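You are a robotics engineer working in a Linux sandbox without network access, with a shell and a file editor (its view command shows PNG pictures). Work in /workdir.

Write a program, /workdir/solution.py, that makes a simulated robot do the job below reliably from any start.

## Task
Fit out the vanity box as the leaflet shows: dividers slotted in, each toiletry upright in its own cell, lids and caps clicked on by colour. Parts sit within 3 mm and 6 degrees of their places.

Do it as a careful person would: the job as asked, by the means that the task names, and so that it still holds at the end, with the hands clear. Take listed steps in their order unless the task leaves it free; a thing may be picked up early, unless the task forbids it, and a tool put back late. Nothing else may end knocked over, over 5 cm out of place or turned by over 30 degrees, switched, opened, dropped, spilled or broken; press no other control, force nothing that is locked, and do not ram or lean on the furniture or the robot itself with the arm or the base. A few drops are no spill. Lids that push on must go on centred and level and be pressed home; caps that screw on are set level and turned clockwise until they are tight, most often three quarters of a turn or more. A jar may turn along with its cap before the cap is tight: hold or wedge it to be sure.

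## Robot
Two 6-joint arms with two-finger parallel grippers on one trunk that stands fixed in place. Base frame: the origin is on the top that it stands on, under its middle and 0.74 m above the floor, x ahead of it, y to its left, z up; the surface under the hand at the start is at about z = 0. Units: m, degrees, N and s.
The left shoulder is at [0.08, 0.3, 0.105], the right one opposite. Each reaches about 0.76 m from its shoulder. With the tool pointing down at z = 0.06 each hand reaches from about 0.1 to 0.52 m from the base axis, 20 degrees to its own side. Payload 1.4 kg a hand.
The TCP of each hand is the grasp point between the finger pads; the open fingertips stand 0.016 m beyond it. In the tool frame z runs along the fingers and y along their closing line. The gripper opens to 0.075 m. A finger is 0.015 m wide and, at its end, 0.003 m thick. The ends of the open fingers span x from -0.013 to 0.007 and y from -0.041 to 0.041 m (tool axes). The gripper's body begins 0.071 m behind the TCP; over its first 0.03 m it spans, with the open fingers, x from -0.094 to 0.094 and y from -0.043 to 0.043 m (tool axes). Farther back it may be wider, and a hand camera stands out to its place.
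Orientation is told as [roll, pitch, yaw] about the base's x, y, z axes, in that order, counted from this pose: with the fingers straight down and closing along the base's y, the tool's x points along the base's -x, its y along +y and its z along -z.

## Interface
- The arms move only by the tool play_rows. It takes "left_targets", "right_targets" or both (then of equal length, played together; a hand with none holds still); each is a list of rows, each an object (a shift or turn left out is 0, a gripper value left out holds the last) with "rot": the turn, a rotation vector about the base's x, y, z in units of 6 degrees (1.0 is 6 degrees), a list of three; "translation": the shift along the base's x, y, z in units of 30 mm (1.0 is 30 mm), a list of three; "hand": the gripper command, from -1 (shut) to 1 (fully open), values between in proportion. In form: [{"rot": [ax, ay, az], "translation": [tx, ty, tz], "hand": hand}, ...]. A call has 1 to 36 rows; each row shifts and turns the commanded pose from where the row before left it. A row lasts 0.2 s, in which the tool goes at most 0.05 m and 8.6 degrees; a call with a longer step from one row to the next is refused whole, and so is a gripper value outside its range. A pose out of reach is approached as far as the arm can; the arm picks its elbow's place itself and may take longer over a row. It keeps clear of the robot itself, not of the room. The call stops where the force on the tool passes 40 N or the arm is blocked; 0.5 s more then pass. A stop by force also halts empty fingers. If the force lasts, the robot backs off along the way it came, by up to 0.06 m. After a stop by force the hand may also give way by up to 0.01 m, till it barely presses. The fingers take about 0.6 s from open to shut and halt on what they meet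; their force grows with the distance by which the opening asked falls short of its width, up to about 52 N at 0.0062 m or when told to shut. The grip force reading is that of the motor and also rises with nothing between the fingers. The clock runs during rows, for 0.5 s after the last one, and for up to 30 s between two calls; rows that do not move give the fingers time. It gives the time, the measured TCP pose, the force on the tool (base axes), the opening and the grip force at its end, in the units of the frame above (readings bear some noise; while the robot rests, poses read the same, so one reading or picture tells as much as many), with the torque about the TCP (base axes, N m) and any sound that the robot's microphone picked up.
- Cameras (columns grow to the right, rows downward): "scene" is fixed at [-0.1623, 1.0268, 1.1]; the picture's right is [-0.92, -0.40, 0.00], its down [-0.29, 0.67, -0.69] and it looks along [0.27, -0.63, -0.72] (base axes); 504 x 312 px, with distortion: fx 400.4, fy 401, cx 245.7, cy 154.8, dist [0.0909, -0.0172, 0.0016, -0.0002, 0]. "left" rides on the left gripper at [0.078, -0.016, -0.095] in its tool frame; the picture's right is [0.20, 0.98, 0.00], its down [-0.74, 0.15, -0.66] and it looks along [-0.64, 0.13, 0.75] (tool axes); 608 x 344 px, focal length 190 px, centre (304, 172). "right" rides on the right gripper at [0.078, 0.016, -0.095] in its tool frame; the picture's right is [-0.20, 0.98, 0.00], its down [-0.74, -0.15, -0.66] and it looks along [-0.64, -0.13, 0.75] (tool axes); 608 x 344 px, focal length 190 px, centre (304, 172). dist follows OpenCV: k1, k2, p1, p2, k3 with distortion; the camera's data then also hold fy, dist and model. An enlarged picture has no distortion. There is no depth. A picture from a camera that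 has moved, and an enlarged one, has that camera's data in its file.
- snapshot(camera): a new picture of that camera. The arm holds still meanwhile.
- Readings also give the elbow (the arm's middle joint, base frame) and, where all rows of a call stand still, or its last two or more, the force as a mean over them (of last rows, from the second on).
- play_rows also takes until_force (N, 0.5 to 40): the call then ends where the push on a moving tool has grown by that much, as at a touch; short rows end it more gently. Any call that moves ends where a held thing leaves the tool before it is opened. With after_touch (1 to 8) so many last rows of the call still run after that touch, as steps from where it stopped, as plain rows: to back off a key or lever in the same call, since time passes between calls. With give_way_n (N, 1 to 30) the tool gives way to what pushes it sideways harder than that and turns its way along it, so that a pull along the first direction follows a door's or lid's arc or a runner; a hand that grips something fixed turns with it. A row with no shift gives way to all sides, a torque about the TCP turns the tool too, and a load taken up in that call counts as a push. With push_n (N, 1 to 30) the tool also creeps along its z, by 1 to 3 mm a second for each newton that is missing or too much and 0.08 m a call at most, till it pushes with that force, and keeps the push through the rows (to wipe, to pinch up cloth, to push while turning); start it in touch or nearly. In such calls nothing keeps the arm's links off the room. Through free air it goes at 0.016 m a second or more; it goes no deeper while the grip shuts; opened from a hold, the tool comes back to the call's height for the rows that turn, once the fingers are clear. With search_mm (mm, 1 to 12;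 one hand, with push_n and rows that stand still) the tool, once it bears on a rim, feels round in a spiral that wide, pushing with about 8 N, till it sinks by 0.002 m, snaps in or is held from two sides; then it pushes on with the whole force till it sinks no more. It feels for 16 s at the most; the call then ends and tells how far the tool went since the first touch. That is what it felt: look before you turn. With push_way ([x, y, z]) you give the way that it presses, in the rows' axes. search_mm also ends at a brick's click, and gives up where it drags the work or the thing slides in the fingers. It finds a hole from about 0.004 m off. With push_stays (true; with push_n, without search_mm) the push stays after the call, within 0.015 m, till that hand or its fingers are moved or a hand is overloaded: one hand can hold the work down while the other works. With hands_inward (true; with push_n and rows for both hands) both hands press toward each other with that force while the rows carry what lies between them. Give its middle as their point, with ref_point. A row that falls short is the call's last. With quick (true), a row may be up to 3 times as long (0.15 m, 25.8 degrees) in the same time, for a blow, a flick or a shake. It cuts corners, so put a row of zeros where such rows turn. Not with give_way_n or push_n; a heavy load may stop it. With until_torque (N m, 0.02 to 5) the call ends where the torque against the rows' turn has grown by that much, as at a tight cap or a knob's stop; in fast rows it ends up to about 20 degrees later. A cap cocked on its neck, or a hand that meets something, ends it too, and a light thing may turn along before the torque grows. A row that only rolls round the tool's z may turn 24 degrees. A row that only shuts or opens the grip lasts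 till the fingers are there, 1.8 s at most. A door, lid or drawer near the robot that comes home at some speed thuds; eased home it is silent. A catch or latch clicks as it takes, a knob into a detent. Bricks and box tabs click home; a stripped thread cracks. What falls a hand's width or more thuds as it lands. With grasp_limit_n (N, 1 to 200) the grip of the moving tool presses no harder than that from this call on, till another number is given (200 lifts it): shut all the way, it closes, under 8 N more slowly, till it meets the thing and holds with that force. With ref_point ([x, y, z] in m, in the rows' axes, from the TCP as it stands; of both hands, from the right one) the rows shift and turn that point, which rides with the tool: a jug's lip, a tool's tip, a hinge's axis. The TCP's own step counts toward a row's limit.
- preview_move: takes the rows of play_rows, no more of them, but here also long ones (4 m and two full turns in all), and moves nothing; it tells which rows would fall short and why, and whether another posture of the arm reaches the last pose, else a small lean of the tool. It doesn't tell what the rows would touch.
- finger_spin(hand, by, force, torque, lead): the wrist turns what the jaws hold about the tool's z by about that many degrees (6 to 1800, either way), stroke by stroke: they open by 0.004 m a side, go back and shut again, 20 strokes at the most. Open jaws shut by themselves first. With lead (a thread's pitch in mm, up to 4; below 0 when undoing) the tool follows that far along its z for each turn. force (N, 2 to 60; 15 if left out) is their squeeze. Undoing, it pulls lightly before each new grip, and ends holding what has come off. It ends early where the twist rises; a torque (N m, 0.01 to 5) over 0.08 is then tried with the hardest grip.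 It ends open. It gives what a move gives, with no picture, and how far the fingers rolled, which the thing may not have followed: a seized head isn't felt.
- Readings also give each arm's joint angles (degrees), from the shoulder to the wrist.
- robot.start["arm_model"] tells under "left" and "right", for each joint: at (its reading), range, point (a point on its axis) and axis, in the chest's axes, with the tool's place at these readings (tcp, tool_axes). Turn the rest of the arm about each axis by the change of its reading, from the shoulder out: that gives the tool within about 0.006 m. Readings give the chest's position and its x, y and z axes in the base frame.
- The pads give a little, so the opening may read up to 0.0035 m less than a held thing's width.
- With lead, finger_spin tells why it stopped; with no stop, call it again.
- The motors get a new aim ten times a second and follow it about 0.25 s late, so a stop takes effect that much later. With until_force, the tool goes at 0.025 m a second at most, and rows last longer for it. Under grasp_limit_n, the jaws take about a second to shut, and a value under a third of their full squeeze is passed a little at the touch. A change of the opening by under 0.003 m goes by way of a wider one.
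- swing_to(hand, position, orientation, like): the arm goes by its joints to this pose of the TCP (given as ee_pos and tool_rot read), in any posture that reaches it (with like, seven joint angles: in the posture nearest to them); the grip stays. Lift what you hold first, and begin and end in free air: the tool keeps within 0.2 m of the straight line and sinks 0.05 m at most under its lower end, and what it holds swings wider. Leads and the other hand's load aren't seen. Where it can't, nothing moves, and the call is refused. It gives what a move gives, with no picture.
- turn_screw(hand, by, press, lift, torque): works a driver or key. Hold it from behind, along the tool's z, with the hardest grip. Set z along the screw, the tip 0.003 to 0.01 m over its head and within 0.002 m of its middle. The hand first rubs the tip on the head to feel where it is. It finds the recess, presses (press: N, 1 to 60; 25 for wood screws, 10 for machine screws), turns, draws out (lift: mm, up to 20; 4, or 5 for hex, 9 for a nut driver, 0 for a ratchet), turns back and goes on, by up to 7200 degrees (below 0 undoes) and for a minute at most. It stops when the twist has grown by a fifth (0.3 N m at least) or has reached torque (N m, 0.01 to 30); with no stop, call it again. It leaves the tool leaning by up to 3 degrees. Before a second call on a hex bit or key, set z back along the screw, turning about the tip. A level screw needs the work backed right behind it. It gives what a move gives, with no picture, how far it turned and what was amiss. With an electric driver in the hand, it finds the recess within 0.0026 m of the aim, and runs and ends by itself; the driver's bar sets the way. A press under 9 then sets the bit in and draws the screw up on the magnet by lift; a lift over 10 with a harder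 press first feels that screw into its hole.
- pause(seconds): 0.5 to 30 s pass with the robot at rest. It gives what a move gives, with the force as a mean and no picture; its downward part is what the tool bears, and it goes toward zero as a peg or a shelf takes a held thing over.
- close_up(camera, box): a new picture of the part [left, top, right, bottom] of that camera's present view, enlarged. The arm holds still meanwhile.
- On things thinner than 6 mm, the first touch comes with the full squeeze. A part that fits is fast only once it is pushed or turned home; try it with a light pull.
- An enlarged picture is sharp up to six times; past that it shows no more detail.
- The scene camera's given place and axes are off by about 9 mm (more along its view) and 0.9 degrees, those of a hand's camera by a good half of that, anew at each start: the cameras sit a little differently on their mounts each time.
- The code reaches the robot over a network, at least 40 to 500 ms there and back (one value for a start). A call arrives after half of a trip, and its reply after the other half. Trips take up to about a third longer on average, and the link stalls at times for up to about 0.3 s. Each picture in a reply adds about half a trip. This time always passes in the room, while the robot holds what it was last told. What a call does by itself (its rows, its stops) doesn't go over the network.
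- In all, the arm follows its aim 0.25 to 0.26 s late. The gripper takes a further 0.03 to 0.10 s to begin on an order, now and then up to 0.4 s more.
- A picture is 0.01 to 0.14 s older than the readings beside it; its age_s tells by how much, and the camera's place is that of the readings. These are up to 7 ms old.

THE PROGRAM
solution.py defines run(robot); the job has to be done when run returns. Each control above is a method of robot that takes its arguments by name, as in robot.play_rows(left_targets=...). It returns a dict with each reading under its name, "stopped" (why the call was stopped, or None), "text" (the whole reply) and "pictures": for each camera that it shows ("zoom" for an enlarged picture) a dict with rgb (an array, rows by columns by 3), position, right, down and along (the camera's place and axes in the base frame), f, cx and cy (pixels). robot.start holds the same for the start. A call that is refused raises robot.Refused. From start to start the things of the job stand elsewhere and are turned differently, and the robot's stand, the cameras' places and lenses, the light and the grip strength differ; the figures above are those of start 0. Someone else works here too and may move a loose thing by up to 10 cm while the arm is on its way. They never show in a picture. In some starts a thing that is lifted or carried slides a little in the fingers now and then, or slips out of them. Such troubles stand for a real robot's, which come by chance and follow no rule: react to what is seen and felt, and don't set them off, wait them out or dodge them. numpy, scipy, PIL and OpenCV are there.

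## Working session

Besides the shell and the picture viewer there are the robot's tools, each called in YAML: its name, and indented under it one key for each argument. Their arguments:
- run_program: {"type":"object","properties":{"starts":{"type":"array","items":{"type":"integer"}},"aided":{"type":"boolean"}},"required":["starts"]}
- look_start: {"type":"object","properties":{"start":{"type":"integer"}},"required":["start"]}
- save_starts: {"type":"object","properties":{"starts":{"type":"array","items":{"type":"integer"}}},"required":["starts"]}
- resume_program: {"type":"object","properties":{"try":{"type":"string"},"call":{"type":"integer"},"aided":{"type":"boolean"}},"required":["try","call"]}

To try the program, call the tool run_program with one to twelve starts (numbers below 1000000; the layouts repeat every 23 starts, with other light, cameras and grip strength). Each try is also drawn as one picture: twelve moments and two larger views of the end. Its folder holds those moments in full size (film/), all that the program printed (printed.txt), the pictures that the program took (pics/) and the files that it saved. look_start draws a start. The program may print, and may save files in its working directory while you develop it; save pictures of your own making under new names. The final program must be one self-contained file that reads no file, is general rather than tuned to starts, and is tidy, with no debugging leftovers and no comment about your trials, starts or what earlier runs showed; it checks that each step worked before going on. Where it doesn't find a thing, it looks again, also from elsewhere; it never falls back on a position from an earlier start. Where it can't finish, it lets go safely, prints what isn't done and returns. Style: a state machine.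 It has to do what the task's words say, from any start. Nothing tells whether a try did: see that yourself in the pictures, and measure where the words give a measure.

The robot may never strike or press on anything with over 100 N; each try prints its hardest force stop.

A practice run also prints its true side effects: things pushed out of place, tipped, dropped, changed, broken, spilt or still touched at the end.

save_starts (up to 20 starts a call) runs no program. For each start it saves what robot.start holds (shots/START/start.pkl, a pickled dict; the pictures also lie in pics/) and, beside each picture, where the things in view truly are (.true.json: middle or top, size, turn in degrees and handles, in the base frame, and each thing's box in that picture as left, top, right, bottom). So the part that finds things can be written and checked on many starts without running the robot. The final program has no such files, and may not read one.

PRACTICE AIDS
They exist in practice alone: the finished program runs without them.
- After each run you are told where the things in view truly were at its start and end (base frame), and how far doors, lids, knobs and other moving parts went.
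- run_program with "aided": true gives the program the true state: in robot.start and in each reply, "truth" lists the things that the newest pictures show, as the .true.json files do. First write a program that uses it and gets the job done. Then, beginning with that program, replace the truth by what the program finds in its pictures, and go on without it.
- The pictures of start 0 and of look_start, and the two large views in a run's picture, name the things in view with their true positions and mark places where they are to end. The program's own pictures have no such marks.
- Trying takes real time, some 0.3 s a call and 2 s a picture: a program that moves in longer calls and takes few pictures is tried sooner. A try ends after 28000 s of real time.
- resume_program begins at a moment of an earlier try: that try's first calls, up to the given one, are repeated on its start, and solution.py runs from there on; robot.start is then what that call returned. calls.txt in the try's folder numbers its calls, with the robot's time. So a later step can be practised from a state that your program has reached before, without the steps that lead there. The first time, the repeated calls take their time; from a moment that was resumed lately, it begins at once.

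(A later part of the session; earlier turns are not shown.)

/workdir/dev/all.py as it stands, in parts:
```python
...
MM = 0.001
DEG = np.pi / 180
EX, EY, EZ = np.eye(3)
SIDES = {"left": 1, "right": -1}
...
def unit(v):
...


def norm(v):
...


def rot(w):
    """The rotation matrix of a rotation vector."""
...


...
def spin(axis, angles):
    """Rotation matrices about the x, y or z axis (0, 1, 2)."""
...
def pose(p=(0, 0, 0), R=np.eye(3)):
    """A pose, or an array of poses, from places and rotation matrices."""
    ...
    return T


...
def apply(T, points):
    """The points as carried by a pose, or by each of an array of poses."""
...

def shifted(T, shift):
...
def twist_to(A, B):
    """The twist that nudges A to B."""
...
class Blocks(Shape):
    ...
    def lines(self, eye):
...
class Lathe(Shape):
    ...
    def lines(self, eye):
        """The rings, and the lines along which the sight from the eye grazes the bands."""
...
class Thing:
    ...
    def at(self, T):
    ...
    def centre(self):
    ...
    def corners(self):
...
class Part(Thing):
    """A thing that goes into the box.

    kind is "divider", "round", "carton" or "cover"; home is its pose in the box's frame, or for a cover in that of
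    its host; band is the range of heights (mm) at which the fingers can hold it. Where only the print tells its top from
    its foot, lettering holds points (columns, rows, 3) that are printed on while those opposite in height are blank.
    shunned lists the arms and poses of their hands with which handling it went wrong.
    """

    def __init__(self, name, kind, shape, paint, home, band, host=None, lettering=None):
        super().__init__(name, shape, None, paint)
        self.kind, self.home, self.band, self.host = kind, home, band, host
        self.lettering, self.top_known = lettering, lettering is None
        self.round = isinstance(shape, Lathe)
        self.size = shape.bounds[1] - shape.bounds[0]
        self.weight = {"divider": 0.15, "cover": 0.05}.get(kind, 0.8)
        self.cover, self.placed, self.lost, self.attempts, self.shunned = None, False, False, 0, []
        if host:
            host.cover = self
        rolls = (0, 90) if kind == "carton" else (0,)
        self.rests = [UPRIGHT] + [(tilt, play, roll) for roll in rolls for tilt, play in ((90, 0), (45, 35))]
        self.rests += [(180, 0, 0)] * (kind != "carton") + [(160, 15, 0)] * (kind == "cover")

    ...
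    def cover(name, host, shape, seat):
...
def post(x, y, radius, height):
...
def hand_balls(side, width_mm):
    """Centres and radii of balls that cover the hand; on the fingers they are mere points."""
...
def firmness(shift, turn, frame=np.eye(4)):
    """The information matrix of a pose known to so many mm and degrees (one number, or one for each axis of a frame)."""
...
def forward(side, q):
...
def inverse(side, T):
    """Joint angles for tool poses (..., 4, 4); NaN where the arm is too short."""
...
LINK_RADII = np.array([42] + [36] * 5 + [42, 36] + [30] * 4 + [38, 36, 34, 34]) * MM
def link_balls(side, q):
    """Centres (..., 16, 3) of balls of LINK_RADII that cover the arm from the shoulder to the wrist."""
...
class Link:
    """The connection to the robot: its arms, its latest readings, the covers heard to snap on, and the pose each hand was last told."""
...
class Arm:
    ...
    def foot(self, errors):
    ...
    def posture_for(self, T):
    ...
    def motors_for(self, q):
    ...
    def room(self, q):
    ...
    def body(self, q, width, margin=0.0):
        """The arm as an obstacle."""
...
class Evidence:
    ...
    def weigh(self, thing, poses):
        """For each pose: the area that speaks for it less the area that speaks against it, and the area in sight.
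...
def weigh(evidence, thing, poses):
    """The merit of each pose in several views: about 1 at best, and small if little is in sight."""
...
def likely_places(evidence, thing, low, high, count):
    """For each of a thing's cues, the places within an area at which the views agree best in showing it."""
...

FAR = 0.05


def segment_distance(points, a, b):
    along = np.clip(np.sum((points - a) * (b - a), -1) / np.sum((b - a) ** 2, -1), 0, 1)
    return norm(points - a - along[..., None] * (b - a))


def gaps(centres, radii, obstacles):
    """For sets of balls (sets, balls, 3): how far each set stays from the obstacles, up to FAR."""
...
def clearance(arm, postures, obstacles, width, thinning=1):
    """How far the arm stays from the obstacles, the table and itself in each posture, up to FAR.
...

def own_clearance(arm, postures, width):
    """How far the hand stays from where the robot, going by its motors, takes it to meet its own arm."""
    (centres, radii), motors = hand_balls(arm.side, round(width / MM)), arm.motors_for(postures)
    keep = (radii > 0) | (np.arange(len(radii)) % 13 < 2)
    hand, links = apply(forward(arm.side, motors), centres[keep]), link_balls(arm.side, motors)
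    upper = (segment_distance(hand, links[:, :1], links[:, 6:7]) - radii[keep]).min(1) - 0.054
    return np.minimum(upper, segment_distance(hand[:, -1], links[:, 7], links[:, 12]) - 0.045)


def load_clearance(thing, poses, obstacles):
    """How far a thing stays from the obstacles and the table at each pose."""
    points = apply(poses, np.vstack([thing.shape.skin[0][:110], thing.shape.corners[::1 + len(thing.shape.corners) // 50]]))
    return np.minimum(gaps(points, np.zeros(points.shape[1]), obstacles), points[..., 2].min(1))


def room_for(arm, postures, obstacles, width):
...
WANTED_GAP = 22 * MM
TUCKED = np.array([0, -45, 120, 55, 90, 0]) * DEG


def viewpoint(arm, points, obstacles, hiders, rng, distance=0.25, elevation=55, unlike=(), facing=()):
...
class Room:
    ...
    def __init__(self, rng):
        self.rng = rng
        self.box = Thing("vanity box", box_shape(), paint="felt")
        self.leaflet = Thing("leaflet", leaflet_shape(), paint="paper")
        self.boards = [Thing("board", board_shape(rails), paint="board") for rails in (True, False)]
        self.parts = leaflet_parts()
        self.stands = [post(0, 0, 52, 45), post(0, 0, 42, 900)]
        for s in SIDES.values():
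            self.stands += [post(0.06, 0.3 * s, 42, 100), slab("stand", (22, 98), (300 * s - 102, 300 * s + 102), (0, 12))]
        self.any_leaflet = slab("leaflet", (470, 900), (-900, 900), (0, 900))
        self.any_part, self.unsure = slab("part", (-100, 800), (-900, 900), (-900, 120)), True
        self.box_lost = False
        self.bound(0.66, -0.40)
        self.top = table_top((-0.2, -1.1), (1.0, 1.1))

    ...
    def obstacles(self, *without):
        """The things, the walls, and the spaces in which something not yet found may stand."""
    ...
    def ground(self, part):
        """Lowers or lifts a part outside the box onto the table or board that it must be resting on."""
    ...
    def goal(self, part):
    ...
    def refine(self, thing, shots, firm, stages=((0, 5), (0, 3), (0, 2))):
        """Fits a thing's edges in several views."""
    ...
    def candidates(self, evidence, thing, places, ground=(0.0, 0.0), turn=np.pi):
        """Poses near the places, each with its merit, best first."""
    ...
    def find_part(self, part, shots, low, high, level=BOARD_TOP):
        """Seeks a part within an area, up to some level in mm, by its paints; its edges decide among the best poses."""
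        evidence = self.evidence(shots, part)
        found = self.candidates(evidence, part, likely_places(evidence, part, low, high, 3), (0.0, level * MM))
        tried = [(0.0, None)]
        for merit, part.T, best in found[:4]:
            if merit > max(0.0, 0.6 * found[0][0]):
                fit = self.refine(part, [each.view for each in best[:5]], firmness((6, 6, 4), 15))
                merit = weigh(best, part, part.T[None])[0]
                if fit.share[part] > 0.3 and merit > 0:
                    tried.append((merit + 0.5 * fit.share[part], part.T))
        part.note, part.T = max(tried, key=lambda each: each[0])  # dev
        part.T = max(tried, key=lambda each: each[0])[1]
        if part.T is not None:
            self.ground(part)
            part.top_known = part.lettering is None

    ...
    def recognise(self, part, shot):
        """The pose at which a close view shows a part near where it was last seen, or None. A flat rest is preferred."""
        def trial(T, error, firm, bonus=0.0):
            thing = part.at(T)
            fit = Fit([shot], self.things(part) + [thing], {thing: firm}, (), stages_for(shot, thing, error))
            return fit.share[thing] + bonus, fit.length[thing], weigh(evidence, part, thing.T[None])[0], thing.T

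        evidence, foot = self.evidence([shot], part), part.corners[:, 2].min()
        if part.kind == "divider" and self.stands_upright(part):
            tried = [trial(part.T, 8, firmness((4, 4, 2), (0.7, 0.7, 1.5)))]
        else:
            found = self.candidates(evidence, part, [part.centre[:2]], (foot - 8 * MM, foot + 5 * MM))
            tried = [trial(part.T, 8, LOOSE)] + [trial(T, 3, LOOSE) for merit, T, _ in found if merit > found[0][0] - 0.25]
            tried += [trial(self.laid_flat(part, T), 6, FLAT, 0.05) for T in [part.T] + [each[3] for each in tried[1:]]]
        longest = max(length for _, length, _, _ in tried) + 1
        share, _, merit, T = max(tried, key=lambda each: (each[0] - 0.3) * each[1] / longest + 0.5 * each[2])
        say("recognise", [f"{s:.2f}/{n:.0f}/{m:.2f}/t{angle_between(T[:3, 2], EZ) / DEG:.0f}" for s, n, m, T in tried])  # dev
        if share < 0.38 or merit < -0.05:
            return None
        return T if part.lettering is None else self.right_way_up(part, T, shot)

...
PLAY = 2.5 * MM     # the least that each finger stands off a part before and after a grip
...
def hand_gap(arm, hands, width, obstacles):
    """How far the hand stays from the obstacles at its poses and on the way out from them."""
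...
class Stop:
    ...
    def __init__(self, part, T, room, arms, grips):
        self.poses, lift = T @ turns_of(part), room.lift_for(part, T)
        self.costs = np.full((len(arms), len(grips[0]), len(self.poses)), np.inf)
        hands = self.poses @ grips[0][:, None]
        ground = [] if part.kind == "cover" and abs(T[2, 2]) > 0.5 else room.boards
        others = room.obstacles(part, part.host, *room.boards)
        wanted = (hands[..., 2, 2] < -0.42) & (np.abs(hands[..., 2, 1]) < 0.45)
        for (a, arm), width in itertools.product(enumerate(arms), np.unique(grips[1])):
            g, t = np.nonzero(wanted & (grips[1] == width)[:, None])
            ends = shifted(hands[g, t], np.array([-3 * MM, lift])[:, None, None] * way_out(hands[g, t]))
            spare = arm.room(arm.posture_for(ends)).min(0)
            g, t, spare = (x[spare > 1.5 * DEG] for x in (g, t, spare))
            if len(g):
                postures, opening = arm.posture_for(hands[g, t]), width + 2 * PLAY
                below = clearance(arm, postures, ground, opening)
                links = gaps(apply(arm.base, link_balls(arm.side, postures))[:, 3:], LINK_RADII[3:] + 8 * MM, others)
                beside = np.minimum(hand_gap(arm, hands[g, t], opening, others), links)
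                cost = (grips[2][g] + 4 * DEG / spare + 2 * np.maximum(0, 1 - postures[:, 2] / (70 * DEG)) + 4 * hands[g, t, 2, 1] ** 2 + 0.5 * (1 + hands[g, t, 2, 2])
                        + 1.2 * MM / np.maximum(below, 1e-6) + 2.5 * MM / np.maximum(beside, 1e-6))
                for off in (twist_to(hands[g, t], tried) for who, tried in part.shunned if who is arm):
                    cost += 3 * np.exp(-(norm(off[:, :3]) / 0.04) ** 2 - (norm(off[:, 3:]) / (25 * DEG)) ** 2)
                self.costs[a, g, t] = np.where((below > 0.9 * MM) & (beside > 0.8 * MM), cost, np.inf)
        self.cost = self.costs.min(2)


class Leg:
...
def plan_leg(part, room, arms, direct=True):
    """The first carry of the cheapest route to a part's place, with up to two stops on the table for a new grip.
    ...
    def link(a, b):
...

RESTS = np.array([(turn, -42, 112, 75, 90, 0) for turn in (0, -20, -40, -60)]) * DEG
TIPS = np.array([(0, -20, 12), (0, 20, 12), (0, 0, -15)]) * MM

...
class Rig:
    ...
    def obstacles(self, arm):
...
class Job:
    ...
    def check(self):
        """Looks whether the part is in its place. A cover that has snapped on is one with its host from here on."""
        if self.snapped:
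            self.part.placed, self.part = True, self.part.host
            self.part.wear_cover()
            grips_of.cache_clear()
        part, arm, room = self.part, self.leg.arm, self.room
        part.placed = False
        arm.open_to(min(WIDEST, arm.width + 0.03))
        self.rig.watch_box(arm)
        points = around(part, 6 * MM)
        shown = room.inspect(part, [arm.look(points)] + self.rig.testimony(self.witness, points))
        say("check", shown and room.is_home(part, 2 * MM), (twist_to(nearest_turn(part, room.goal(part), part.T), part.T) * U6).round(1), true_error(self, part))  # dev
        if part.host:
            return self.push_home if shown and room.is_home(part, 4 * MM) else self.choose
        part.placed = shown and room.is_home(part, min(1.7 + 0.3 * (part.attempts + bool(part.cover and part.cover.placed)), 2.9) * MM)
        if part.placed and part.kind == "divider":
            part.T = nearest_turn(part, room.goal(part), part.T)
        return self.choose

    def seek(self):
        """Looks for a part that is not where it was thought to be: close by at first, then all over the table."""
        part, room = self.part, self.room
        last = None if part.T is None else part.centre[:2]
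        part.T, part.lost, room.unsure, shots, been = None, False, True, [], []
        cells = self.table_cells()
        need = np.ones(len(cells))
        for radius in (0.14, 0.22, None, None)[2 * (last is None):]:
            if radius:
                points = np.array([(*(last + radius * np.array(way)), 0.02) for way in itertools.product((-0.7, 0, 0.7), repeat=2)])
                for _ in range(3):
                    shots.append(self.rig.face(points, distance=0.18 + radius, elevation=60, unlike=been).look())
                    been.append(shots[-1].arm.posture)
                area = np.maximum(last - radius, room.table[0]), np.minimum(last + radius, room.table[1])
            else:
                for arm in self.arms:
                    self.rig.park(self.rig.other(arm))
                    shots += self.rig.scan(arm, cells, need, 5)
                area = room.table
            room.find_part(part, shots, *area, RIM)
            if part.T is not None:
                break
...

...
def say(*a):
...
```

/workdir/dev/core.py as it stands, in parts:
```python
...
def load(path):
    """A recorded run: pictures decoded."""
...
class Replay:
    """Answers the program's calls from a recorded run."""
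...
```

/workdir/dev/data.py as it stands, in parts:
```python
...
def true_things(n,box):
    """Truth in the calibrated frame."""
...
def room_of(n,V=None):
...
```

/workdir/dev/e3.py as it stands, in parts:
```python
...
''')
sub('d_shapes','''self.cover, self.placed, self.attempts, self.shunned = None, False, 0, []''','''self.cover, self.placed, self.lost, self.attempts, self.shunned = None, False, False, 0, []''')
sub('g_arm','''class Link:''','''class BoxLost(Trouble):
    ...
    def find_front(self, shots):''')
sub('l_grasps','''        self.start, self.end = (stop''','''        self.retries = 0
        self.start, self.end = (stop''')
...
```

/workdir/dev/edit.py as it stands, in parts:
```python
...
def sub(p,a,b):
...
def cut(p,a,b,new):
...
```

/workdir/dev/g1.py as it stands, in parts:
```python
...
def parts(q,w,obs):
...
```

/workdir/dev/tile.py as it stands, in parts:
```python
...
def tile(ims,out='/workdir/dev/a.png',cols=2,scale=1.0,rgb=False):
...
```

View /workdir/dev/a.png

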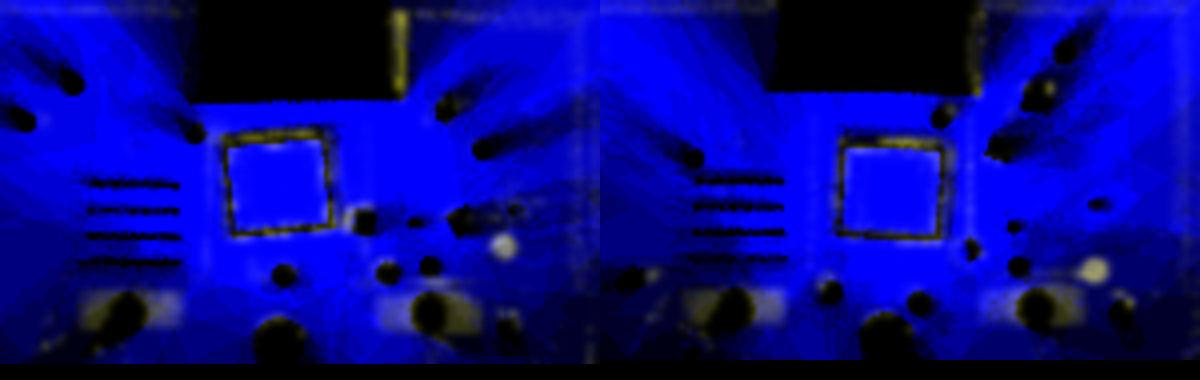

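```bash
cd /workdir/dev && sed -n '/^def expected_edges/,/^class Fit/p' ../src/e_view.py; grep -n "^class \|^def \|    def " ../src/c_solids.py ../src/a_geometry.py | cut -d: -f3- | tr -s ' ' | tr '\n' ';' | cut -c1-1900; sed -n '/^class Balls/,/^class Thing/p' ../src/c_solids.py; cat edit.py
```

```text
def expected_edges(view, thing, world, most=260):
    """Points on the thing's visible edges: place, pixel, direction across, paints on either side; and the edges' length."""
    lines = apply(thing.T, thing.shape.lines(apply(inv(thing.T), view.eye)))
    pieces = np.ceil(norm(lines[:, 1] - lines[:, 0]) / (8 * MM) + 1e-9).astype(int)
    line = np.repeat(np.arange(len(lines)), pieces)
    step = ((lines[:, 1] - lines[:, 0]) / pieces[:, None])[line]
    starts = lines[line, 0] + step * (np.arange(len(line)) - np.repeat(np.cumsum(pieces) - pieces, pieces))[:, None]
    a, b = view.project(starts), view.project(starts + step)
    lengths = np.where(view.inside(a, -20) & view.inside(b, -20), norm(b - a), 0)
    ends = np.cumsum(lengths)
    gap = max(2.5, ends[-1] / (4 * most))
    marks = np.arange(gap / 2, ends[-1], gap)
    k = np.searchsorted(ends, marks)
    points = starts[k] + step[k] * (1 - (ends[k] - marks) / lengths[k])[:, None]
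    uv, across = view.project(points), unit(b - a)[k, ::-1] * [1, -1]
    keep = view.inside(uv, 3)
    if keep.any():
        keep[keep] = cast(world, view.eye, view.rays(uv[keep]))[1] > norm(points[keep] - view.eye) - 1.5 * MM
    points, uv, across = points[keep], uv[keep], across[keep]
    if not len(points):
        return points, uv, across, np.zeros((0, 2), int), 0.0
    beside = uv[:, None] + across[:, None] * np.array([-2.2, -0.6, 0.6, 2.2])[:, None]
    which, depth, normal, paint = (x.reshape((len(uv), 4) + x.shape[1:])
                                   for x in cast(world, view.eye, view.rays(beside.reshape(-1, 2))))
    depth = np.minimum(depth, 9)
    own = (which[:, 1:3] == world.index(thing)).any(1)
    edge = ((paint[:, 1] != paint[:, 2]) | (np.sum(normal[:, 1] * normal[:, 2], 1) < 0.8)
            | (np.abs(depth[:, 1] - depth[:, 2]) > 0.08 * depth[:, 1]))
    clean = (paint[:, 0] == paint[:, 1]) & (paint[:, 2] == paint[:, 3])
    labels = (paint[:, 1:3] == PAINT["label"]).any(1) & (which[:, 1] == which[:, 2])
    keep = np.flatnonzero(own & edge & clean & ~labels)
    length, keep = gap * len(keep), keep[np.linspace(0, len(keep) - 1, min(most, len(keep))).astype(int)]
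    return points[keep], uv[keep], across[keep], paint[keep][:, 1:3], length


def seen_edges(view, uv, across, paints, reach):
    """Up to three edges in the picture across each expected one: their offsets in pixels and their merits."""
    t = np.arange(-reach - 3, reach + 3.1, 0.5)
    path = uv[:, None] + across[:, None] * t[:, None]
    along = (across[:, ::-1] * [1, -1])[:, None]
    colour = sum(sample(view.soft, path + k * along) for k in (-1.2, 0, 1.2)) / (3 * view.white)
    change = norm(colour[:, 2:] - colour[:, :-2])[:, 3:-3]
    level = colour.mean(2)[:, 4:-4]
    sides = np.ones((2, 2) + change.shape)
    tone = tones(colour, np.ones(3))
    for side in (0, 1):
        for paint in np.unique(paints[:, side]):
            rows = paints[:, side] == paint
            like = likeness(tone[rows], PAINT_NAMES[paint], dulled=True)
            sides[side, 0, rows], sides[side, 1, rows] = like[:, :-8], like[:, 8:]
    suits = (0.14 + 0.92 * sides[0, 0]) * (0.14 + 0.92 * sides[1, 1])
    vague = np.array([PAINTS[name] is None for name in PAINT_NAMES])[paints]
    suits *= np.where(vague[:, 1:] & ~vague[:, :1], 1 - 0.75 * sides[0, 1], 1)
    suits *= np.where(vague[:, :1] & ~vague[:, 1:], 1 - 0.75 * sides[1, 0], 1)
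    contrast = (change / (0.035 + 0.06 * level)) ** 2
    merit = (suits * contrast / (1 + contrast))[:, 1:-1]
    before, here, after = change[:, :-2], change[:, 1:-1], change[:, 2:]
    merit = np.where((here > before) & (here >= after) & view.inside(path[:, 5:-5], 1), merit, 0)
    offset = t[5:-5] + 0.25 * np.clip((before - after) / np.minimum(before - 2 * here + after, -1e-9), -1, 1)
    best = np.argsort(-merit, 1)[:, :3]
    return np.take_along_axis(offset, best, 1), np.take_along_axis(merit, best, 1)


def firmness(shift, turn, frame=np.eye(4)):
    """The information matrix of a pose known to so many mm and degrees (one number, or one for each axis of a frame)."""
    axes = np.kron(np.eye(2), frame[:3, :3])
    return axes @ np.diag(np.r_[np.ones(3) * shift * MM, np.ones(3) * turn * DEG] ** -2.0) @ axes.T


def stages_for(view, thing, error):
    """The stages of a fit that begins up to so many mm off."""
    pixels = error * MM * view.f / norm(thing.centre - view.eye)
    halvings = int(np.clip(np.ceil(np.log2(pixels / 6)), 0, 3))
    return [(halvings, 7)] + [(h, 5) for h in range(halvings, -1, -1)] + [(0, 2.5)]


SCATTER = np.random.default_rng(0).normal(size=(20, 60))


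class Fit:
class Shape:; def bounds(self):; def reach(self):; def skin(self):;def spread_out(points, count):;class Blocks(Shape):; def __init__(self, solids):; def cast(self, eye, rays):; def lines(self, eye):; def distance(self, points):;class Lathe(Shape):; def __init__(self, profile):; def cast(self, eye, rays):; def lines(self, eye):; def distance(self, points):;class Balls(Shape):; def __init__(self, centres, radii):; def cast(self, eye, rays):; def distance(self, points):;def cuboid(x, y, z, paint):;class Thing:; def __init__(self, name, shape, T=None, paint=None):; def at(self, T):; def centre(self):; def corners(self):; def distance(self, points):;def cast(things, eye, rays):;def unit(v):;def norm(v):;def rot(w):;def rotvec(R):;def spin(axis, angles):;def pose(p=(0, 0, 0), R=np.eye(3)):;def inv(T):;def apply(T, points):;def shifted(T, shift):;def turned(T, w, about):;def nudged(T, twist):;def twist_to(A, B):;def turn_between(a, b):;def angle_between(a, b):;def heading(v):;def flat_pose(x, y, yaw=0.0, z=0.0):;def wrap(angle, period=2 * np.pi):;
class Balls(Shape):
    """A chain of balls, for the links of an arm."""

    def __init__(self, centres, radii):
        self.centres, self.radii = centres, radii
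        self.corners = np.vstack([centres - radii[:, None], centres + radii[:, None]])

    def cast(self, eye, rays):
        to = self.centres - eye
        along = rays @ to.T
        inside = self.radii ** 2 - (to * to).sum(1) + along ** 2
        depth = np.where((inside > 0) & (along > 0), along - np.sqrt(np.abs(inside)), np.inf).min(1)
        return depth, -rays, np.full(len(rays), PAINT["any"])

    def distance(self, points):
        return (cdist(points, self.centres) - self.radii).min(1)


def cuboid(x, y, z, paint):
    """A solid for Blocks from its ranges in mm."""
    return np.array(list(itertools.product(x, y, z)), float) * MM, paint


UPRIGHT = (0, 0, 0)


class Thing:
def path(p): return '/workdir/src/'+p+('' if p.endswith('.py') else '.py')
def sub(p,a,b):
    p=path(p);s=open(p).read();assert s.count(a)==1,(p,s.count(a),a[:60]);open(p,'w').write(s.replace(a,b))
def cut(p,a,b,new):
    p=path(p);s=open(p).read();i=s.index(a);j=s.index(b,i) if b else len(s);open(p,'w').write(s[:i]+new+s[j:])
```

```bash
cd /workdir/dev && cat > z8.py <<'E'
from z2 import *
from scipy.optimize import least_squares
S=[]
for side,w,line,om,k,why,sh in B:
    way=unit(line[1][:3,3]-line[0][:3,3])
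    if k and 'meet' in why: S.append((side,shifted(line[k],-sh*way),om,1,w))
    elif k is None and w!='other': S.append((side,line[-1],om,0,w))
sg=np.array([SIDES[s[0]] for s in S]);T=np.array([s[1] for s in S]);edge=np.array([s[3] for s in S]);what=np.array([s[4] for s in S])
L=np.array([link_balls(s[0],inverse(s[0],s[1])) for s in S]);O=np.array([link_balls('left' if s[0]=='right' else 'right',s[2]) for s in S])
def hand_model(h):
    h=h.reshape(-1,4);C=np.r_[h[:NP],h[:NP]*[1,-1,1,1],h[NP:]];X=np.tile(C[:,:3],(len(S),1,1));X[:,-1,1]*=sg
    return np.einsum('nij,nkj->nki',T[:,:3,:3],X)+T[:,None,:3,3],C[:,3]
def dist(p,X,r,lr):
    Y=np.concatenate([X,L[:,9:]],1);R=np.r_[r,LINK_RADII[9:]+lr];v=lambda *a:np.array(a)
    D=[segment_distance(Y,v(0,0,-0.1),v(0,0,p[0]))-p[1]-R,segment_distance(Y,v(p[2],0,0.05),v(p[3],0,0.5))-p[4]-R]
    for s in(-1,1): D+=[segment_distance(Y,v(.06+p[5],s*.3-p[6],p[7]),v(.06+p[5],s*.3+p[6],p[7]))-p[8]-R]
    D=[d.min(1) for d in D]
    D+=[(segment_distance(X,L[:,:1],L[:,6:7])-r).min(1)-p[9],(segment_distance(Y,O[:,:1],O[:,6:7])-R).min(1)-p[10]]
    D+=[np.min([(norm(Y-v(.06,s*.3,p[11]))-R).min(1)-p[12] for s in(-1,1)],0)]
    return np.array(D)
p0=np.array([20,55,20,-186,20,-6,47,52,55,54,54,100,60,0])*MM
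c,r=hand_balls('left',75);keep=(r>0)|(np.arange(len(r))%13<2)
X0=np.array([apply(s[1],hand_balls(s[0],75)[0][keep]) for s in S])
def res(d): d=d.min(0)/MM;return np.where(edge,d,np.minimum(d,0))
def report(e,d):
    for w in('mast','other','own'): print(w,np.percentile(e[(what==w)&(edge==1)],[0,2,5,25,50,75,95,98,100]).round(1))
    print('free',np.percentile(e[edge==0],[0,2,5,25]).round(1),np.bincount(d.argmin(0)[edge==1]))
f=lambda p:dist(p,X0,r[keep],p[13]);o=least_squares(lambda p:res(f(p)),p0,loss='soft_l1',f_scale=2,x_scale=0.01);print((o.x/MM).round(1));report(res(f(o.x)),f(o.x))
NP=4;h0=np.array([(0,40,5,8),(-10,48,-25,15),(-20,52,-52,15),(-70,52,-60,15),(-40,0,-90,40),(-44,0,-140,35),(80,-18,-104,15)],float).ravel()*MM
g=lambda x:dist(x[:14],*hand_model(x[14:]),x[13]);x0=np.r_[o.x,h0]
o=least_squares(lambda x:np.r_[res(g(x)),(x-x0)/0.01],x0,loss='soft_l1',f_scale=2,x_scale=0.01);print((o.x[:14]/MM).round(1),(o.x[14:]/MM).reshape(-1,4).round());report(res(g(o.x)),g(o.x))
E
python3 z8.py
```

```text
[  35.6   55.5   23.2 -187.2   24.8    5.3   78.    40.5   40.3   38.    44.    94.4   67.6   -7.5]
mast [-17.1 -13.  -10.6  -1.4   0.5   2.8  11.2  16.   23. ]
other [-23.6 -14.8 -11.5  -2.9   0.1   3.9  15.8  32.4  57.8]
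own [-23.4 -12.6 -10.2  -2.8   0.3   2.4   7.8  11.   20.2]
free [-20.6  -9.8  -6.2   0. ] [215 111 119 127  20  16 238]
[  32.7   54.5   25.2 -182.4   23.7    6.4   79.4   40.6   37.5   48.5   44.7   97.4   62.7   -6.4] [[  -2.   37.    5.    9.]
 [  -9.   34.  -22.   20.]
 [  -2.   54.  -58.   12.]
 [ -71.   44.  -66.   25.]
 [ -65.   18.  -84.   31.]
 [ -45.    1. -140.   34.]
 [  86.  -19. -113.   13.]]
mast [-16.5  -9.3  -5.6  -1.6   0.4   2.3   5.1   7.2  11.4]
other [-15.8 -11.   -8.5  -2.6   0.1   3.4  20.5  36.8  59.1]
own [-15.1  -7.6  -5.6  -2.    0.1   1.8   4.3   5.6   8.1]
free [-22.4  -6.3  -3.6   0. ] [195 131 120 124 189  23  64]
```

```bash
cd /workdir/dev && show(){ awk -F'[][]' -v a=$2 -v b=$3 '$2>=a && $2<=b' ../runs/024_start$1/say.txt | grep -v -E "drift|== (choose|resume|recover)" | cut -c1-130; echo; }; show 46 152 208; show 49 150 330 | grep -B14 -A3 TROUBLE; show 53 872 905
```

```text
[153] == slot_in t=302
[156] register 0.85/3533 [ 1.1  1.4  0.1 -0.1 -0.1  0.5]
[157] register 0.78/2669 [-1.7 -1.2 -0.   0.2 -0.1 -0.1]
[157] held ['0.93/1601'] [-0.7 -0.1 -1.5  0.4 -0.4 -0.1]
[159] line up 41 [ 0.3  0.2  0.8 -0.1  0.   0.1]
[160] register 0.84/3325 [ 0.2 -0.3  0.1  0.1  0.  -0.1]
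[161] register 0.79/2425 [-1.2 -1.3  0.1  0.2 -0.1 -0. ]
[161] held ['0.90/1455'] [ 0.1 -0.  -0.2 -0.1  0.1  0. ]
[164] line up 38 [ 0.1  0.3 -0.9  0.3  0.3 -0. ]
[167] line up 34 [-0.  -0.1  1.3  0.2  0.1 -0. ]
[170] register 0.79/2466 [-1.8 -1.3  0.   0.3 -0.1 -0.2]
[170] held ['0.91/718'] [-1.8 -0.6  1.   0.5 -6.7  0.4]
[170] lowered 24 [36.  13.4] [ 0.   0.5 25.4 -0.1 -0.1 -0.1]
[170] TROUBLE it sticks in its slots
[173] == replan t=324
[173] == carry t=324
[177] == slot_in t=331
[180] register 0.85/4143 [-0.9 -0.7 -0.5 -0.2 -0.2 -0.3]
[181] register 0.79/1539 [-1.2  0.   1.9 -0.1  0.1  0.1]
[181] held ['0.89/1633'] [-1.   0.6 -0.5 -0.4 -0.3 -0.5]
[189] line up 41 [ 0.6 -0.5 -0.  -0.7 -0.3 -0.2]
[190] register 0.84/3836 [-0.1 -0.2 -0.   0.1  0.2 -0. ]
[191] register 0.75/1347 [-2.   0.2  1.9  0.  -0.3 -0. ]
[191] held ['0.90/1513'] [ 0.2  0.1 -0.  -0.   0.  -0.1]
[194] line up 38 [ 0.3  0.2  0.3 -1.2 -0.3 -0.1]
[195] line up 34 [-0.5  0.3  0.5 -1.3 -0.5 -0.1]
[197] register 0.83/1076 [-1.5 -0.2  1.6  0.1 -0.2 -0. ]
[197] held ['0.91/788'] [-0.7  0.1 -1.  -0.1 -0.1 -0.2]
[197] lowered 24 [22.7 23.8] [-0.7 -0.3 22.3 -0.2  0.5 -0.1]
[200] register 0.84/1065 [-2.  -0.   1.5  0.1 -0.3 -0.1]
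[200] held ['0.94/710'] [ 0.2  0.1 -0.2 -0.3  0.   0.1]
[200] lowered 12 [12.9 13. ] [-0.1 -0.9 11.9 -0.3  0.2 -0.1]
[204] register 0.88/1156 [-2.  -0.3  1.5  0.2 -0.3 -0. ]
[204] held ['0.85/560'] [ 1.  -0.   0.1 -0.1  0.   0.1]
[204] lowered -2 [ 0.3 -0.5] [ 0.6  0.7 -1.1  0.3 -0.1  0.2]
[204] == release t=360
[208] == check t=366

[208] == carry t=344
[210] == slot_in t=350
[213] register 0.84/5350 [ 0.8  2.2  0.6 -0.2 -0.1  0.1]
[214] register 0.81/2293 [ 0.2 -2.1 -3.4  0.7  0.1  0. ]
[214] held ['0.88/1717'] [ 0.1 -0.1 -0.4  0.2 -0.3 -0.3]
[219] line up 41 [ 0.4 -0.2 -0.3 -0.1 -0.5  0.1]
[220] register 0.85/5215 [ 0.3 -0.7 -0.6  0.1  0.1  0. ]
[221] register 0.82/2428 [-0.5 -1.1 -2.2  0.5 -0.  -0. ]
[221] held ['0.85/1552'] [ 0.  -0.  -0.1  0.  -0.  -0. ]
[225] line up 38 [-0.3  0.4  0.3  0.2 -0.3 -0.1]
[229] line up 34 [ 0.1 -2.7  4.  -1.6 -1.4 -0.1]
[233] register 0.80/2371 [-0.3 -1.  -2.1  0.5  0.   0. ]
[233] held ['0.90/680'] [ 2.1 -0.2 -2.1  0.1  5.6  0. ]
[233] lowered 24 [17.6 36. ] [ 1.3 -0.1 25.  -0.5  0.4  0.4]
[233] TROUBLE it sticks in its slots
[236] == replan t=375
[236] == carry t=375
[240] == slot_in t=381
[873] grasp miss [-0.4 -0.5 -0.4  0.5  0.7 -0.2] opening 63
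[874] width -1.1
[876] == carry t=1180
[878] == stand_in t=1186
[882] register 0.82/1354 [-1.9  1.6 -0.  -0.3 -0.5 -0.3]
[884] register 0.78/1749 [ 0.3 -1.2  1.4  0.4  0.1  0. ]
[885] held ['0.67/1748'] [ 0.1 -0.5 -0.6  0.4  0.1 -0.3]
[888] line up 39 [-0.6  0.3 -0.8  0.6  0.7  0. ]
[893] register 0.84/1168 [ 2.2  0.9 -0.7  0.2  0.1 -0. ]
[897] line up 1 [ 0.1 -0.4 -0.3  0.1  0.5 -1. ]
[897] == release t=1201
[900] == check t=1205
[902] register 0.83/1288 [-2.5  0.4  0.8 -0.2 -0.3 -0.1]
[904] register 0.82/1633 [ 1.5 -1.3  1.9  0.1  0.6  0.1]
[905] inspect ['0.60/2028']
[905] check True [ 1.5 -1.1  0.3  0.3 -0.  -0. ] TRUE [-2.4  0.7  0.5]
[905] == approach t=1206
[905] cold cream lid left final [6.  1.6 2.1] lean -8 [ 2.  0. 18.]
```

```bash
cd /workdir/dev && cat > z1.py <<'E'
from core import *
import re
R=[]
for f in sorted(glob.glob('../runs/024_*/say.txt')):
    D=pickle.load(open(f.replace('say.txt','log.pkl'),'rb'));st=None
    for l in open(f):
        v=lambda k=-1:np.array(re.findall(r'\[([-\d. e]+)\]',l)[k].split(),float)
        if '== ' in l:
            if 'stand_in' in l: st='s';regs=[];lines=[]
            elif 'release' not in l and 'check' not in l: st=None
            if 'release' in l: S=pickle.loads(D['states'][int(l[1:l.index(']')])])
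        elif st and 'register' in l: regs.append((v(),float(l.split('/')[1].split()[0])))
        elif st and 'line up' in l: lines.append(v())
        elif st and '] check' in l and 'TRUE' in l:
            Rb=S['T'][0][:3,:3];t=Rb@v();g=regs[2][0] if len(regs)>3 else regs[1][0]
            R.append(np.r_[v(-2)[:2],t[:2],(g[:3]+np.cross(g[3:]*DEG,[0,0,-110]))[:2],lines[-1][:2],S['part']])
R=np.array(R);print(len(R),'rms check,true,reg,line',np.sqrt((R[:,:8]**2).mean(0)),'mean',R.mean(0))
print('check-true',(R[:,:2]-R[:,2:4]).std(0),np.abs(R[:,:2]-R[:,2:4]).max(0))
A=np.c_[R[:,4:6].ravel(),R[:,6:8].ravel()]
for k in(0,2): print(np.linalg.lstsq(A,R[:,k:k+2].ravel(),rcond=None)[0])
print(np.sort(norm(R[:,2:4]))[-10:],np.sort(norm(R[:,:2]))[-10:],np.sort(norm(R[:,4:6]))[-10:])
E
python3 z1.py
```

```text
75 rms check,true,reg,line [0.808 0.659 0.88  0.906 0.659 0.719 0.346 0.35 ] mean [-0.16   0.033 -0.167  0.226 -0.12   0.188 -0.037  0.001  9.333]
check-true [0.639 0.569] [1.56  1.596]
[0.079 0.815]
[0.263 0.706]
[1.769 1.879 1.879 1.992 2.012 2.137 2.193 2.195 2.502 3.614] [1.487 1.513 1.562 1.565 1.86  1.868 2.025 2.154 2.707 2.786] [1.415 1.489 1.539 1.581 1.748 1.884 1.884 2.015 2.116 2.383]
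```

```bash
cd /workdir && grep -H -E "check False|push_home" runs/024_*/say.txt | cut -c1-140; python3 - <<'E'
import re,glob,numpy as np
for f in sorted(glob.glob('runs/024_*/say.txt')):
    for l in open(f):
        if 'TRUE' in l:
            t=np.array(l.split('TRUE')[1].strip(' []\n').split(),float)
            if np.hypot(*t[:2])>2: print(f[5:16],l.strip())
E
grep -h "] press" runs/024_*/say.txt | grep True | awk '{print $3}' | sort -n | uniq -c
```

```text
runs/024_start48/say.txt:[598] check False [-1.   2.6  0.3  0.2  0.3 -0. ] TRUE [-2.1 -0.4  0.5]
runs/024_start48/say.txt:[720] check False [-1.7  1.1 -0.1  0.   0.1 -0.2] TRUE [-0.8 -1.7 -0. ]
runs/024_start50/say.txt:[595] check False [ 2.7  0.2 -0.1 -0.1  0.1  0. ] TRUE [-0.9  2.  -0. ]
runs/024_start51/say.txt:[1014] == push_home t=1382
runs/024_start52/say.txt:[685] check False [ 0.8 -2.  -0.2  0.1  0.1 -1.5] TRUE [ 0.9 -3.5  0. ]
runs/024_start52/say.txt:[890] == push_home t=1172
024_start48 [598] check False [-1.   2.6  0.3  0.2  0.3 -0. ] TRUE [-2.1 -0.4  0.5]
024_start50 [370] check True [-1.8  0.5  0.2  0.1  0.2  0. ] TRUE [-1.1 -1.9  0. ]
024_start50 [462] check True [-1.2  1.1 -0.3  0.3  0.1  0. ] TRUE [-1.1 -1.9 -4. ]
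024_start50 [595] check False [ 2.7  0.2 -0.1 -0.1  0.1  0. ] TRUE [-0.9  2.  -0. ]
024_start50 [828] check True [ 0.9  0.5  0.2 -0.2  0.2  0. ] TRUE [-0.9  1.8  0.5]
024_start50 [980] check True [ 1.3  0.8  0.6 -0.   0.3 -0. ] TRUE [-0.9  1.8 -1.8]
024_start52 [685] check False [ 0.8 -2.  -0.2  0.1  0.1 -1.5] TRUE [ 0.9 -3.5  0. ]
024_start53 [905] check True [ 1.5 -1.1  0.3  0.3 -0.  -0. ] TRUE [-2.4  0.7  0.5]
      1 3
     23 9
      1 10
      7 13
```

```bash
cd /workdir/dev && show(){ awk -F'[][]' -v a=$2 -v b=$3 '$2>=a && $2<=b' ../runs/024_start$1/say.txt | grep -v -E "drift|== (choose|resume|recover|carry|grasp|approach)|recogn|ink" | cut -c1-130; echo; }; show 52 645 685; show 50 563 595;  show 48 570 598; show 51 990 1022 | tail -18
```

```text
[650] grasp miss [ 1.2  0.3 -0.5  0.5  0.5  0.2] opening 68
[651] width -1.2
[656] == stand_in t=926
[659] register 0.71/1022 [ 0.7  0.9  0.7 -0.4  0.3 -0.2]
[661] register 0.78/4050 [ 1.  -3.7 -0.5  0.4 -0.6  0.4]
[662] held ['0.73/2568'] [-0.7 -0.7 -0.3  0.7 -0.  -0.2]
[663] line up 39 [-0.   0.7  0.7  0.3  0.3 -0.2]
[668] register 0.63/2086 [ 0.6 -0.6 -0.3  0.4 -0.2  0.2]
[677] line up 1 [ 0.7 -0.6  1.7  0.1 -0.6 -0.8]
[677] == release t=942
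[680] == check t=946
[682] register 0.73/1168 [-0.9  0.1  0.6 -0.2 -0.1 -0.6]
[684] register 0.74/3824 [ 0.4 -3.7 -0.9  0.2 -0.3  0.8]
[685] inspect ['0.67/2329']
[685] check False [ 0.8 -2.  -0.2  0.1  0.1 -1.5] TRUE [ 0.9 -3.5  0. ]
[685] henna carton right final [5.1 1.5 1.5] lean -8 [ 0.  2. 67.]

[564] grasp miss [-0.1  0.  -0.2 -0.  -0.1  0.2] opening 55
[565] width -0.3
[570] == stand_in t=759
[574] register 0.78/2293 [ 0.6  1.8  0.3  0.1 -0.3 -0.3]
[576] register 0.85/4102 [ 0.7 -2.   3.7  0.2  0.5  0.7]
[577] held ['0.85/1931'] [ 0.4  0.3 -1.1 -0.3  0.3  0. ]
[581] line up 39 [ 0.  -0.5  0.   0.3  0.1  0. ]
[586] register 0.80/2968 [-0.3  0.5  0.2 -0.  -0.   0.1]
[587] line up 1 [-0.  -0.3  1.2 -0.3 -0.2  0.1]
[587] == release t=773
[590] == check t=776
[592] register 0.81/2125 [-0.2  0.3  0.9  0.1  0.   0.2]
[594] register 0.89/3964 [ 2.  -1.5  1.8  0.   0.5  0.5]
[595] inspect ['0.76/1436']
[595] check False [ 2.7  0.2 -0.1 -0.1  0.1  0. ] TRUE [-0.9  2.  -0. ]
[595] sandal soap carton left final [5.3 1.7 1.6] lean 8 [-0. -2. 64.]

[570] == stand_in t=768
[573] register 0.86/2830 [ 2.1 -2.1  0.4  0.1 -0.1 -0.2]
[575] register 0.85/4469 [-0.9 -1.9  0.2 -0.7 -0.8 -0. ]
[576] held ['0.80/1442'] [-0.2  0.7  0.4 -0.5 -0.7  0.4]
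[579] line up 39 [-0.7  0.1 -2.4  0.   0.1  0.3]
[584] register 0.83/3447 [ 0.4  0.   0.2  0.1 -0.1  0. ]
[590] line up 1 [ 0.1  0.3 -0.5  0.2 -0.4  1.2]
[590] == release t=786
[593] == check t=790
[595] register 0.86/2754 [-1.1  0.5  0.2  0.1  0.   0.2]
[597] register 0.89/4234 [ 0.5 -1.9 -0.7 -0.8 -0.8 -0.1]
[598] inspect ['0.73/1280']
[598] check False [-1.   2.6  0.3  0.2  0.3 -0. ] TRUE [-2.1 -0.4  0.5]
[598] cotton bud tub left final [4.4 1.2 1.2] lean -8 [ 2.  0. 59.]

[992] host [0.3 0.8 0.5 0.4 0.  0. ]
[996] line up 10 [ 0.1 -0.2 -0.3  1.1 -2.2 -0.3]
[999] line up 6 [-0.3 -0.1 -2.2  1.2 -2.3 -0. ]
[1001] seated 0.7 [ 0.4 -1.1  0.7  0.2 -0.4 -0.1]
[1002] press 5 [-1.5 -1.  -1.5 -0.8  0.3  0.2] [-0.2, -0.4, 6.6] False
[1003] press 9 [-1.8 -1.6 -2.4 -1.1  0.7  0.2] [1.0, 0.6, 11.0] False
[1004] press 13 [-2.3 -2.1 -3.4 -1.1  0.7  0.2] [3.4, 3.2, 16.8] False
[1005] press 17 [-2.8 -2.6 -4.7 -1.3  0.9  0.3] [0.7, 1.8, 17.3] False
[1005] == release t=1377
[1009] == check t=1381
[1011] register 0.74/2665 [-0.5  1.1  1.  -0.1 -0.2  0.2]
[1013] register 0.80/485 [-0.   0.6  1.1  0.   0.2 -0.2]
[1014] inspect ['0.70/1788', '0.52/384']
[1014] check True [ 0.  -0.2  1.5  0.2  0.1 -0. ] no truth
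[1014] == push_home t=1382
[1019] press 3 [-1.3 -0.4 -1.3  0.1  0.4  0.4] [5.9, 5.2, 7.2] True
[1021] == check t=1391
```

```bash
cd /workdir/dev && cat > z1.py <<'E'
from edit import *
cut('i_paths','def own_clearance','def load_clearance','''def own_clearance(arm, postures, width):
    """How far the hand and forearm stay from where the robot, going by its motors, takes them to meet itself."""
    (centres, radii), motors = hand_balls(arm.side, round(width / MM)), arm.motors_for(postures)
    keep = (radii > 0) | (np.arange(len(radii)) % 13 < 2)
    hand, links = apply(forward(arm.side, motors), centres[keep]), link_balls(arm.side, motors)
    balls, sizes = np.concatenate([hand, links[:, 9:]], 1), np.r_[radii[keep], LINK_RADII[9:] - 7 * MM]
    least = np.minimum((segment_distance(hand, links[:, :1], links[:, 6:7]) - radii[keep]).min(1) - 0.05,
                       segment_distance(hand[:, -1], links[:, 7], links[:, 12]) - 0.045)
    near = balls[..., 0].min(1) < 0.22
    for a, b, radius in KEEP_OUT:
        least[near] = np.minimum(least[near], (segment_distance(balls[near], a, b) - sizes).min(1) - radius)
    return least


''')
sub('i_paths','''FAR = 0.05
''','''FAR = 0.05

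# The robot keeps its arms out of these capsules (two ends and a radius): the mast, its foot, and each shoulder with its foot.
KEEP_OUT = [(np.array(a) * MM, np.array(b) * MM, radius * MM) for a, b, radius in
            [((23, 0, 50), (-187, 0, 500), 25), ((0, 0, 0), (0, 0, 36), 56)]
            + [((60, y, 90), (60, y, 98), 68) for y in (-300, 300)] + [((65, y - 78, 40), (65, y + 78, 40), 40) for y in (-300, 300)]]
''')
sub('k_room','''[post(0, 0, 52, 45), post(0, 0, 42, 900)]''','''[post(0, 0, 54, 48), post(0, 0, 36, 110), post(0, 0, 24, 700).at(pose(0.1 * EZ, spin(1, -25 * DEG)))]''')
sub('m_rig','''RESTS = np.array([(turn, -42, 112, 75, 90, 0) for turn in (0, -20, -40, -60)]) * DEG
''','')
sub('i_paths','''TUCKED = np.array([0, -45, 120, 55, 90, 0]) * DEG
''','''TUCKED = np.array([0, -45, 120, 55, 90, 0]) * DEG
RESTS = np.array([(turn, -42, 112, 75, 90, 0) for turn in (0, -20, -40, -60)] + [(0, -45, 65, 70, 90, 0)]) * DEG
''')
cut('l_grasps','''                postures, opening = arm.posture_for''','''        self.cost = self''','''                postures, opening = arm.posture_for(hands[g, t]), width + 2 * PLAY
                others = things + arms[1 - a].body(RESTS[-1], opening, 15 * MM)
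                below, berth = clearance(arm, postures, ground, opening), own_clearance(arm, postures, opening + 2 * PLAY)
                links = gaps(apply(arm.base, link_balls(arm.side, postures))[:, 3:], LINK_RADII[3:] + 8 * MM, others)
                beside = np.minimum(hand_gap(arm, hands[g, t], opening, others), links)
                cost = (grips[2][g] + 4 * DEG / spare + 2 * np.maximum(0, 1 - postures[:, 2] / (70 * DEG))
                        + 4 * hands[g, t, 2, 1] ** 2 + 0.5 * (1 + hands[g, t, 2, 2]) + 8 * np.maximum(0, 1 - berth / (25 * MM)) ** 2
                        + 1.2 * MM / np.maximum(below, 1e-6) + 2.5 * MM / np.maximum(beside, 1e-6))
                for off in (twist_to(hands[g, t], tried) for who, tried in part.shunned if who is arm):
                    cost += np.exp(-(norm(off[:, :3]) / 0.04) ** 2) * (1 + 3 * np.exp(-(norm(off[:, 3:]) / (30 * DEG)) ** 2))
                self.costs[a, g, t] = np.where((below > 0.9 * MM) & (beside > 0.8 * MM), cost, np.inf)
''')
sub('l_grasps','''        others = room.obstacles(part, part.host, *room.boards)
        wanted''','''        things = room.obstacles(part, part.host, *room.boards)
        wanted''')
cut('k_room','''        found = self.candidates(evidence, part, likely_places(evidence, part, low, high, 3)''','''        if part.T is not None:
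            self.ground''','''        tried = [(0.6, None)]
        for place in likely_places(evidence, part, low, high, 4):
            found = self.candidates(evidence, part, [place], (0.0, level * MM))
            for merit, part.T, best in found[:3]:
                if merit > max(found[0][0] - 0.25, tried[0][0] - 0.9):
                    fit = self.refine(part, [each.view for each in best[:5]], firmness((6, 6, 4), 15))
                    edges = fit.share[part] * min(1, fit.length[part] / (20000 * part.reach)) ** 0.5
                    misses = sum(norm(part.centre - point) < 0.03 for point in part.missed_at)
                    tried.append((weigh(best, part, part.T[None])[0] + edges - 0.15 * misses, part.T))
                    tried.sort(key=lambda each: -each[0])
        say("found", part.name, np.round([each[0] for each in tried[:5]], 2))  # dev
        part.T = tried[0][1]
''')
sub('k_room','if share < 0.38 or merit < -0.05:','if share < 0.38 or share + merit < 0.4:')
sub('d_shapes','''        self.cover, self.placed, self.lost, self.attempts, self.shunned = None, False, False, 0, []
''','''        self.cover, self.placed, self.lost, self.attempts = None, False, False, 0
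        self.shunned, self.missed_at = [], []
''')
sub('d_shapes','''with which handling it went wrong.
''','''with which handling it went wrong, missed_at the points at which
    it was thought to be but could not be taken.
''')
sub('n_job','''        last = None if part.T is None else part.centre[:2]
''','''        last = None if part.T is None else part.centre[:2]
        if last is not None and not part.lost:
            part.missed_at.append(part.centre)
''')
sub('n_job','min(1.7 + 0.3 * (part.attempts + bool(part.cover and part.cover.placed)), 2.9) * MM','min(1.4 + 0.25 * (part.attempts + 2 * bool(part.cover and part.cover.placed)), 2.7) * MM')
E
python3 z1.py; cat > p1.py <<'E'
from data import *
import time
for n in map(int,sys.argv[1:]):
    D=load(f'/workdir/runs/{"014" if n in (0,1,2,3,4,5,6,7,8,10,11) else "015"}_start{n}');link=Link(Replay(D));arms=link.arms
    for a,e in zip(arms,D['notes'][-1]['errors']): a.errors=e
    R=room_of(n);b,P,M=true_things(n,R.box.T);R.box.T=b.T;R.unsure=False;t=time.time()
    for p,q in zip(R.parts[4:],P[4:]):
        if q.T is not None:
            p.T=q.T;z=p.corners[:,2].min();p.T=shifted(p.T,EZ*((0.008 if z>0.004 else 0)-z))
    out=[]
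    for p in R.parts:
        nm=p.name.split();nm=nm[0][:4]+nm[-1][0];s=''
        if p.T is None: p.T=R.goal(p);continue
        for k in range(4):
            leg=plan_leg(p,R,arms)
            if not leg: s+='FAIL';break
            lean=-np.arctan2(-(leg.grip[:3,2]@(np.cross(leg.grip[:3,1],EZ))),-leg.grip[2,2])/DEG
            berth=own_clearance(leg.arm,leg.arm.posture_for(np.array([leg.start,leg.end])@leg.grip),leg.width+2*PLAY).min()/MM
            s+=f'{leg.arm.side[0].upper()}{lean:.0f}'+(f'({leg.note[0]:.0f})' if k==0 else '')+(f'<b{berth:.0f}>' if berth<18 else '');p.T=leg.end
            if abs(p.T[2,2]+0.309)<.01: p.T=p.T@pose(R=rot(p.T[:3,:3].T@unit(np.cross(p.T[:3,2],EZ))*18*DEG));R.ground(p)
            if leg.final: break
        if k or not leg or leg.note[0]>9.5 or '<' in s: out.append(nm+':'+s)
        p.T=R.goal(p)
    print(n,f'{time.time()-t:.0f}s',' '.join(out),flush=True)
E
export OMP_NUM_THREADS=1 OPENBLAS_NUM_THREADS=1; (python3 p1.py $(seq 0 11) > o1.txt 2>&1 &) ; python3 p1.py $(seq 12 22) > o2.txt 2>&1; sleep 20; cat o1.txt o2.txt
```

```text
0 17s coldp:L55(10)
1 22s longd:R45(11) balml:R-25(7)<b16>
2 31s roseb:L110(17)L-45
3 20s longd:L0(11)<b12>
4 15s 
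5 72s longd:L0(12)<b10> hairb:L110(16)R-35 cottt:R110(17)L-35 hennc:R110(17)R45 balmp:R-45(13)R8
6 15s balml:R-35(11)<b10>
7 31s cottt:R-45(13)L16 coldp:R0(10)L25 balmp:L55(10) facel:L-45(10)
8 33s roseb:L-110(17)L-45
9 31s roseb:L110(17)R-35
10 29s hennc:R45(11)L8 facel:FAIL
12 59s rosec:R145(17)L-45 balmp:R16(10)L0
13 18s balml:R-25(16)<b1>
14 22s roseb:L45(11)R8 balmp:R-25(10)<b11>
15 18s hairb:L55(10)
16 26s coldp:R-8(10)L16
17 40s hairb:L110(16)R-35 rosec:R-8(10)<b5> facep:R25(10)L8
18 49s talct:L90(16)R-35 rosec:R90(17)L-45 balmp:R25(10)L0
19 21s coldl:L35(12)<b9>
20 19s facel:L-45(10)
21 13s 
22 16s 
```

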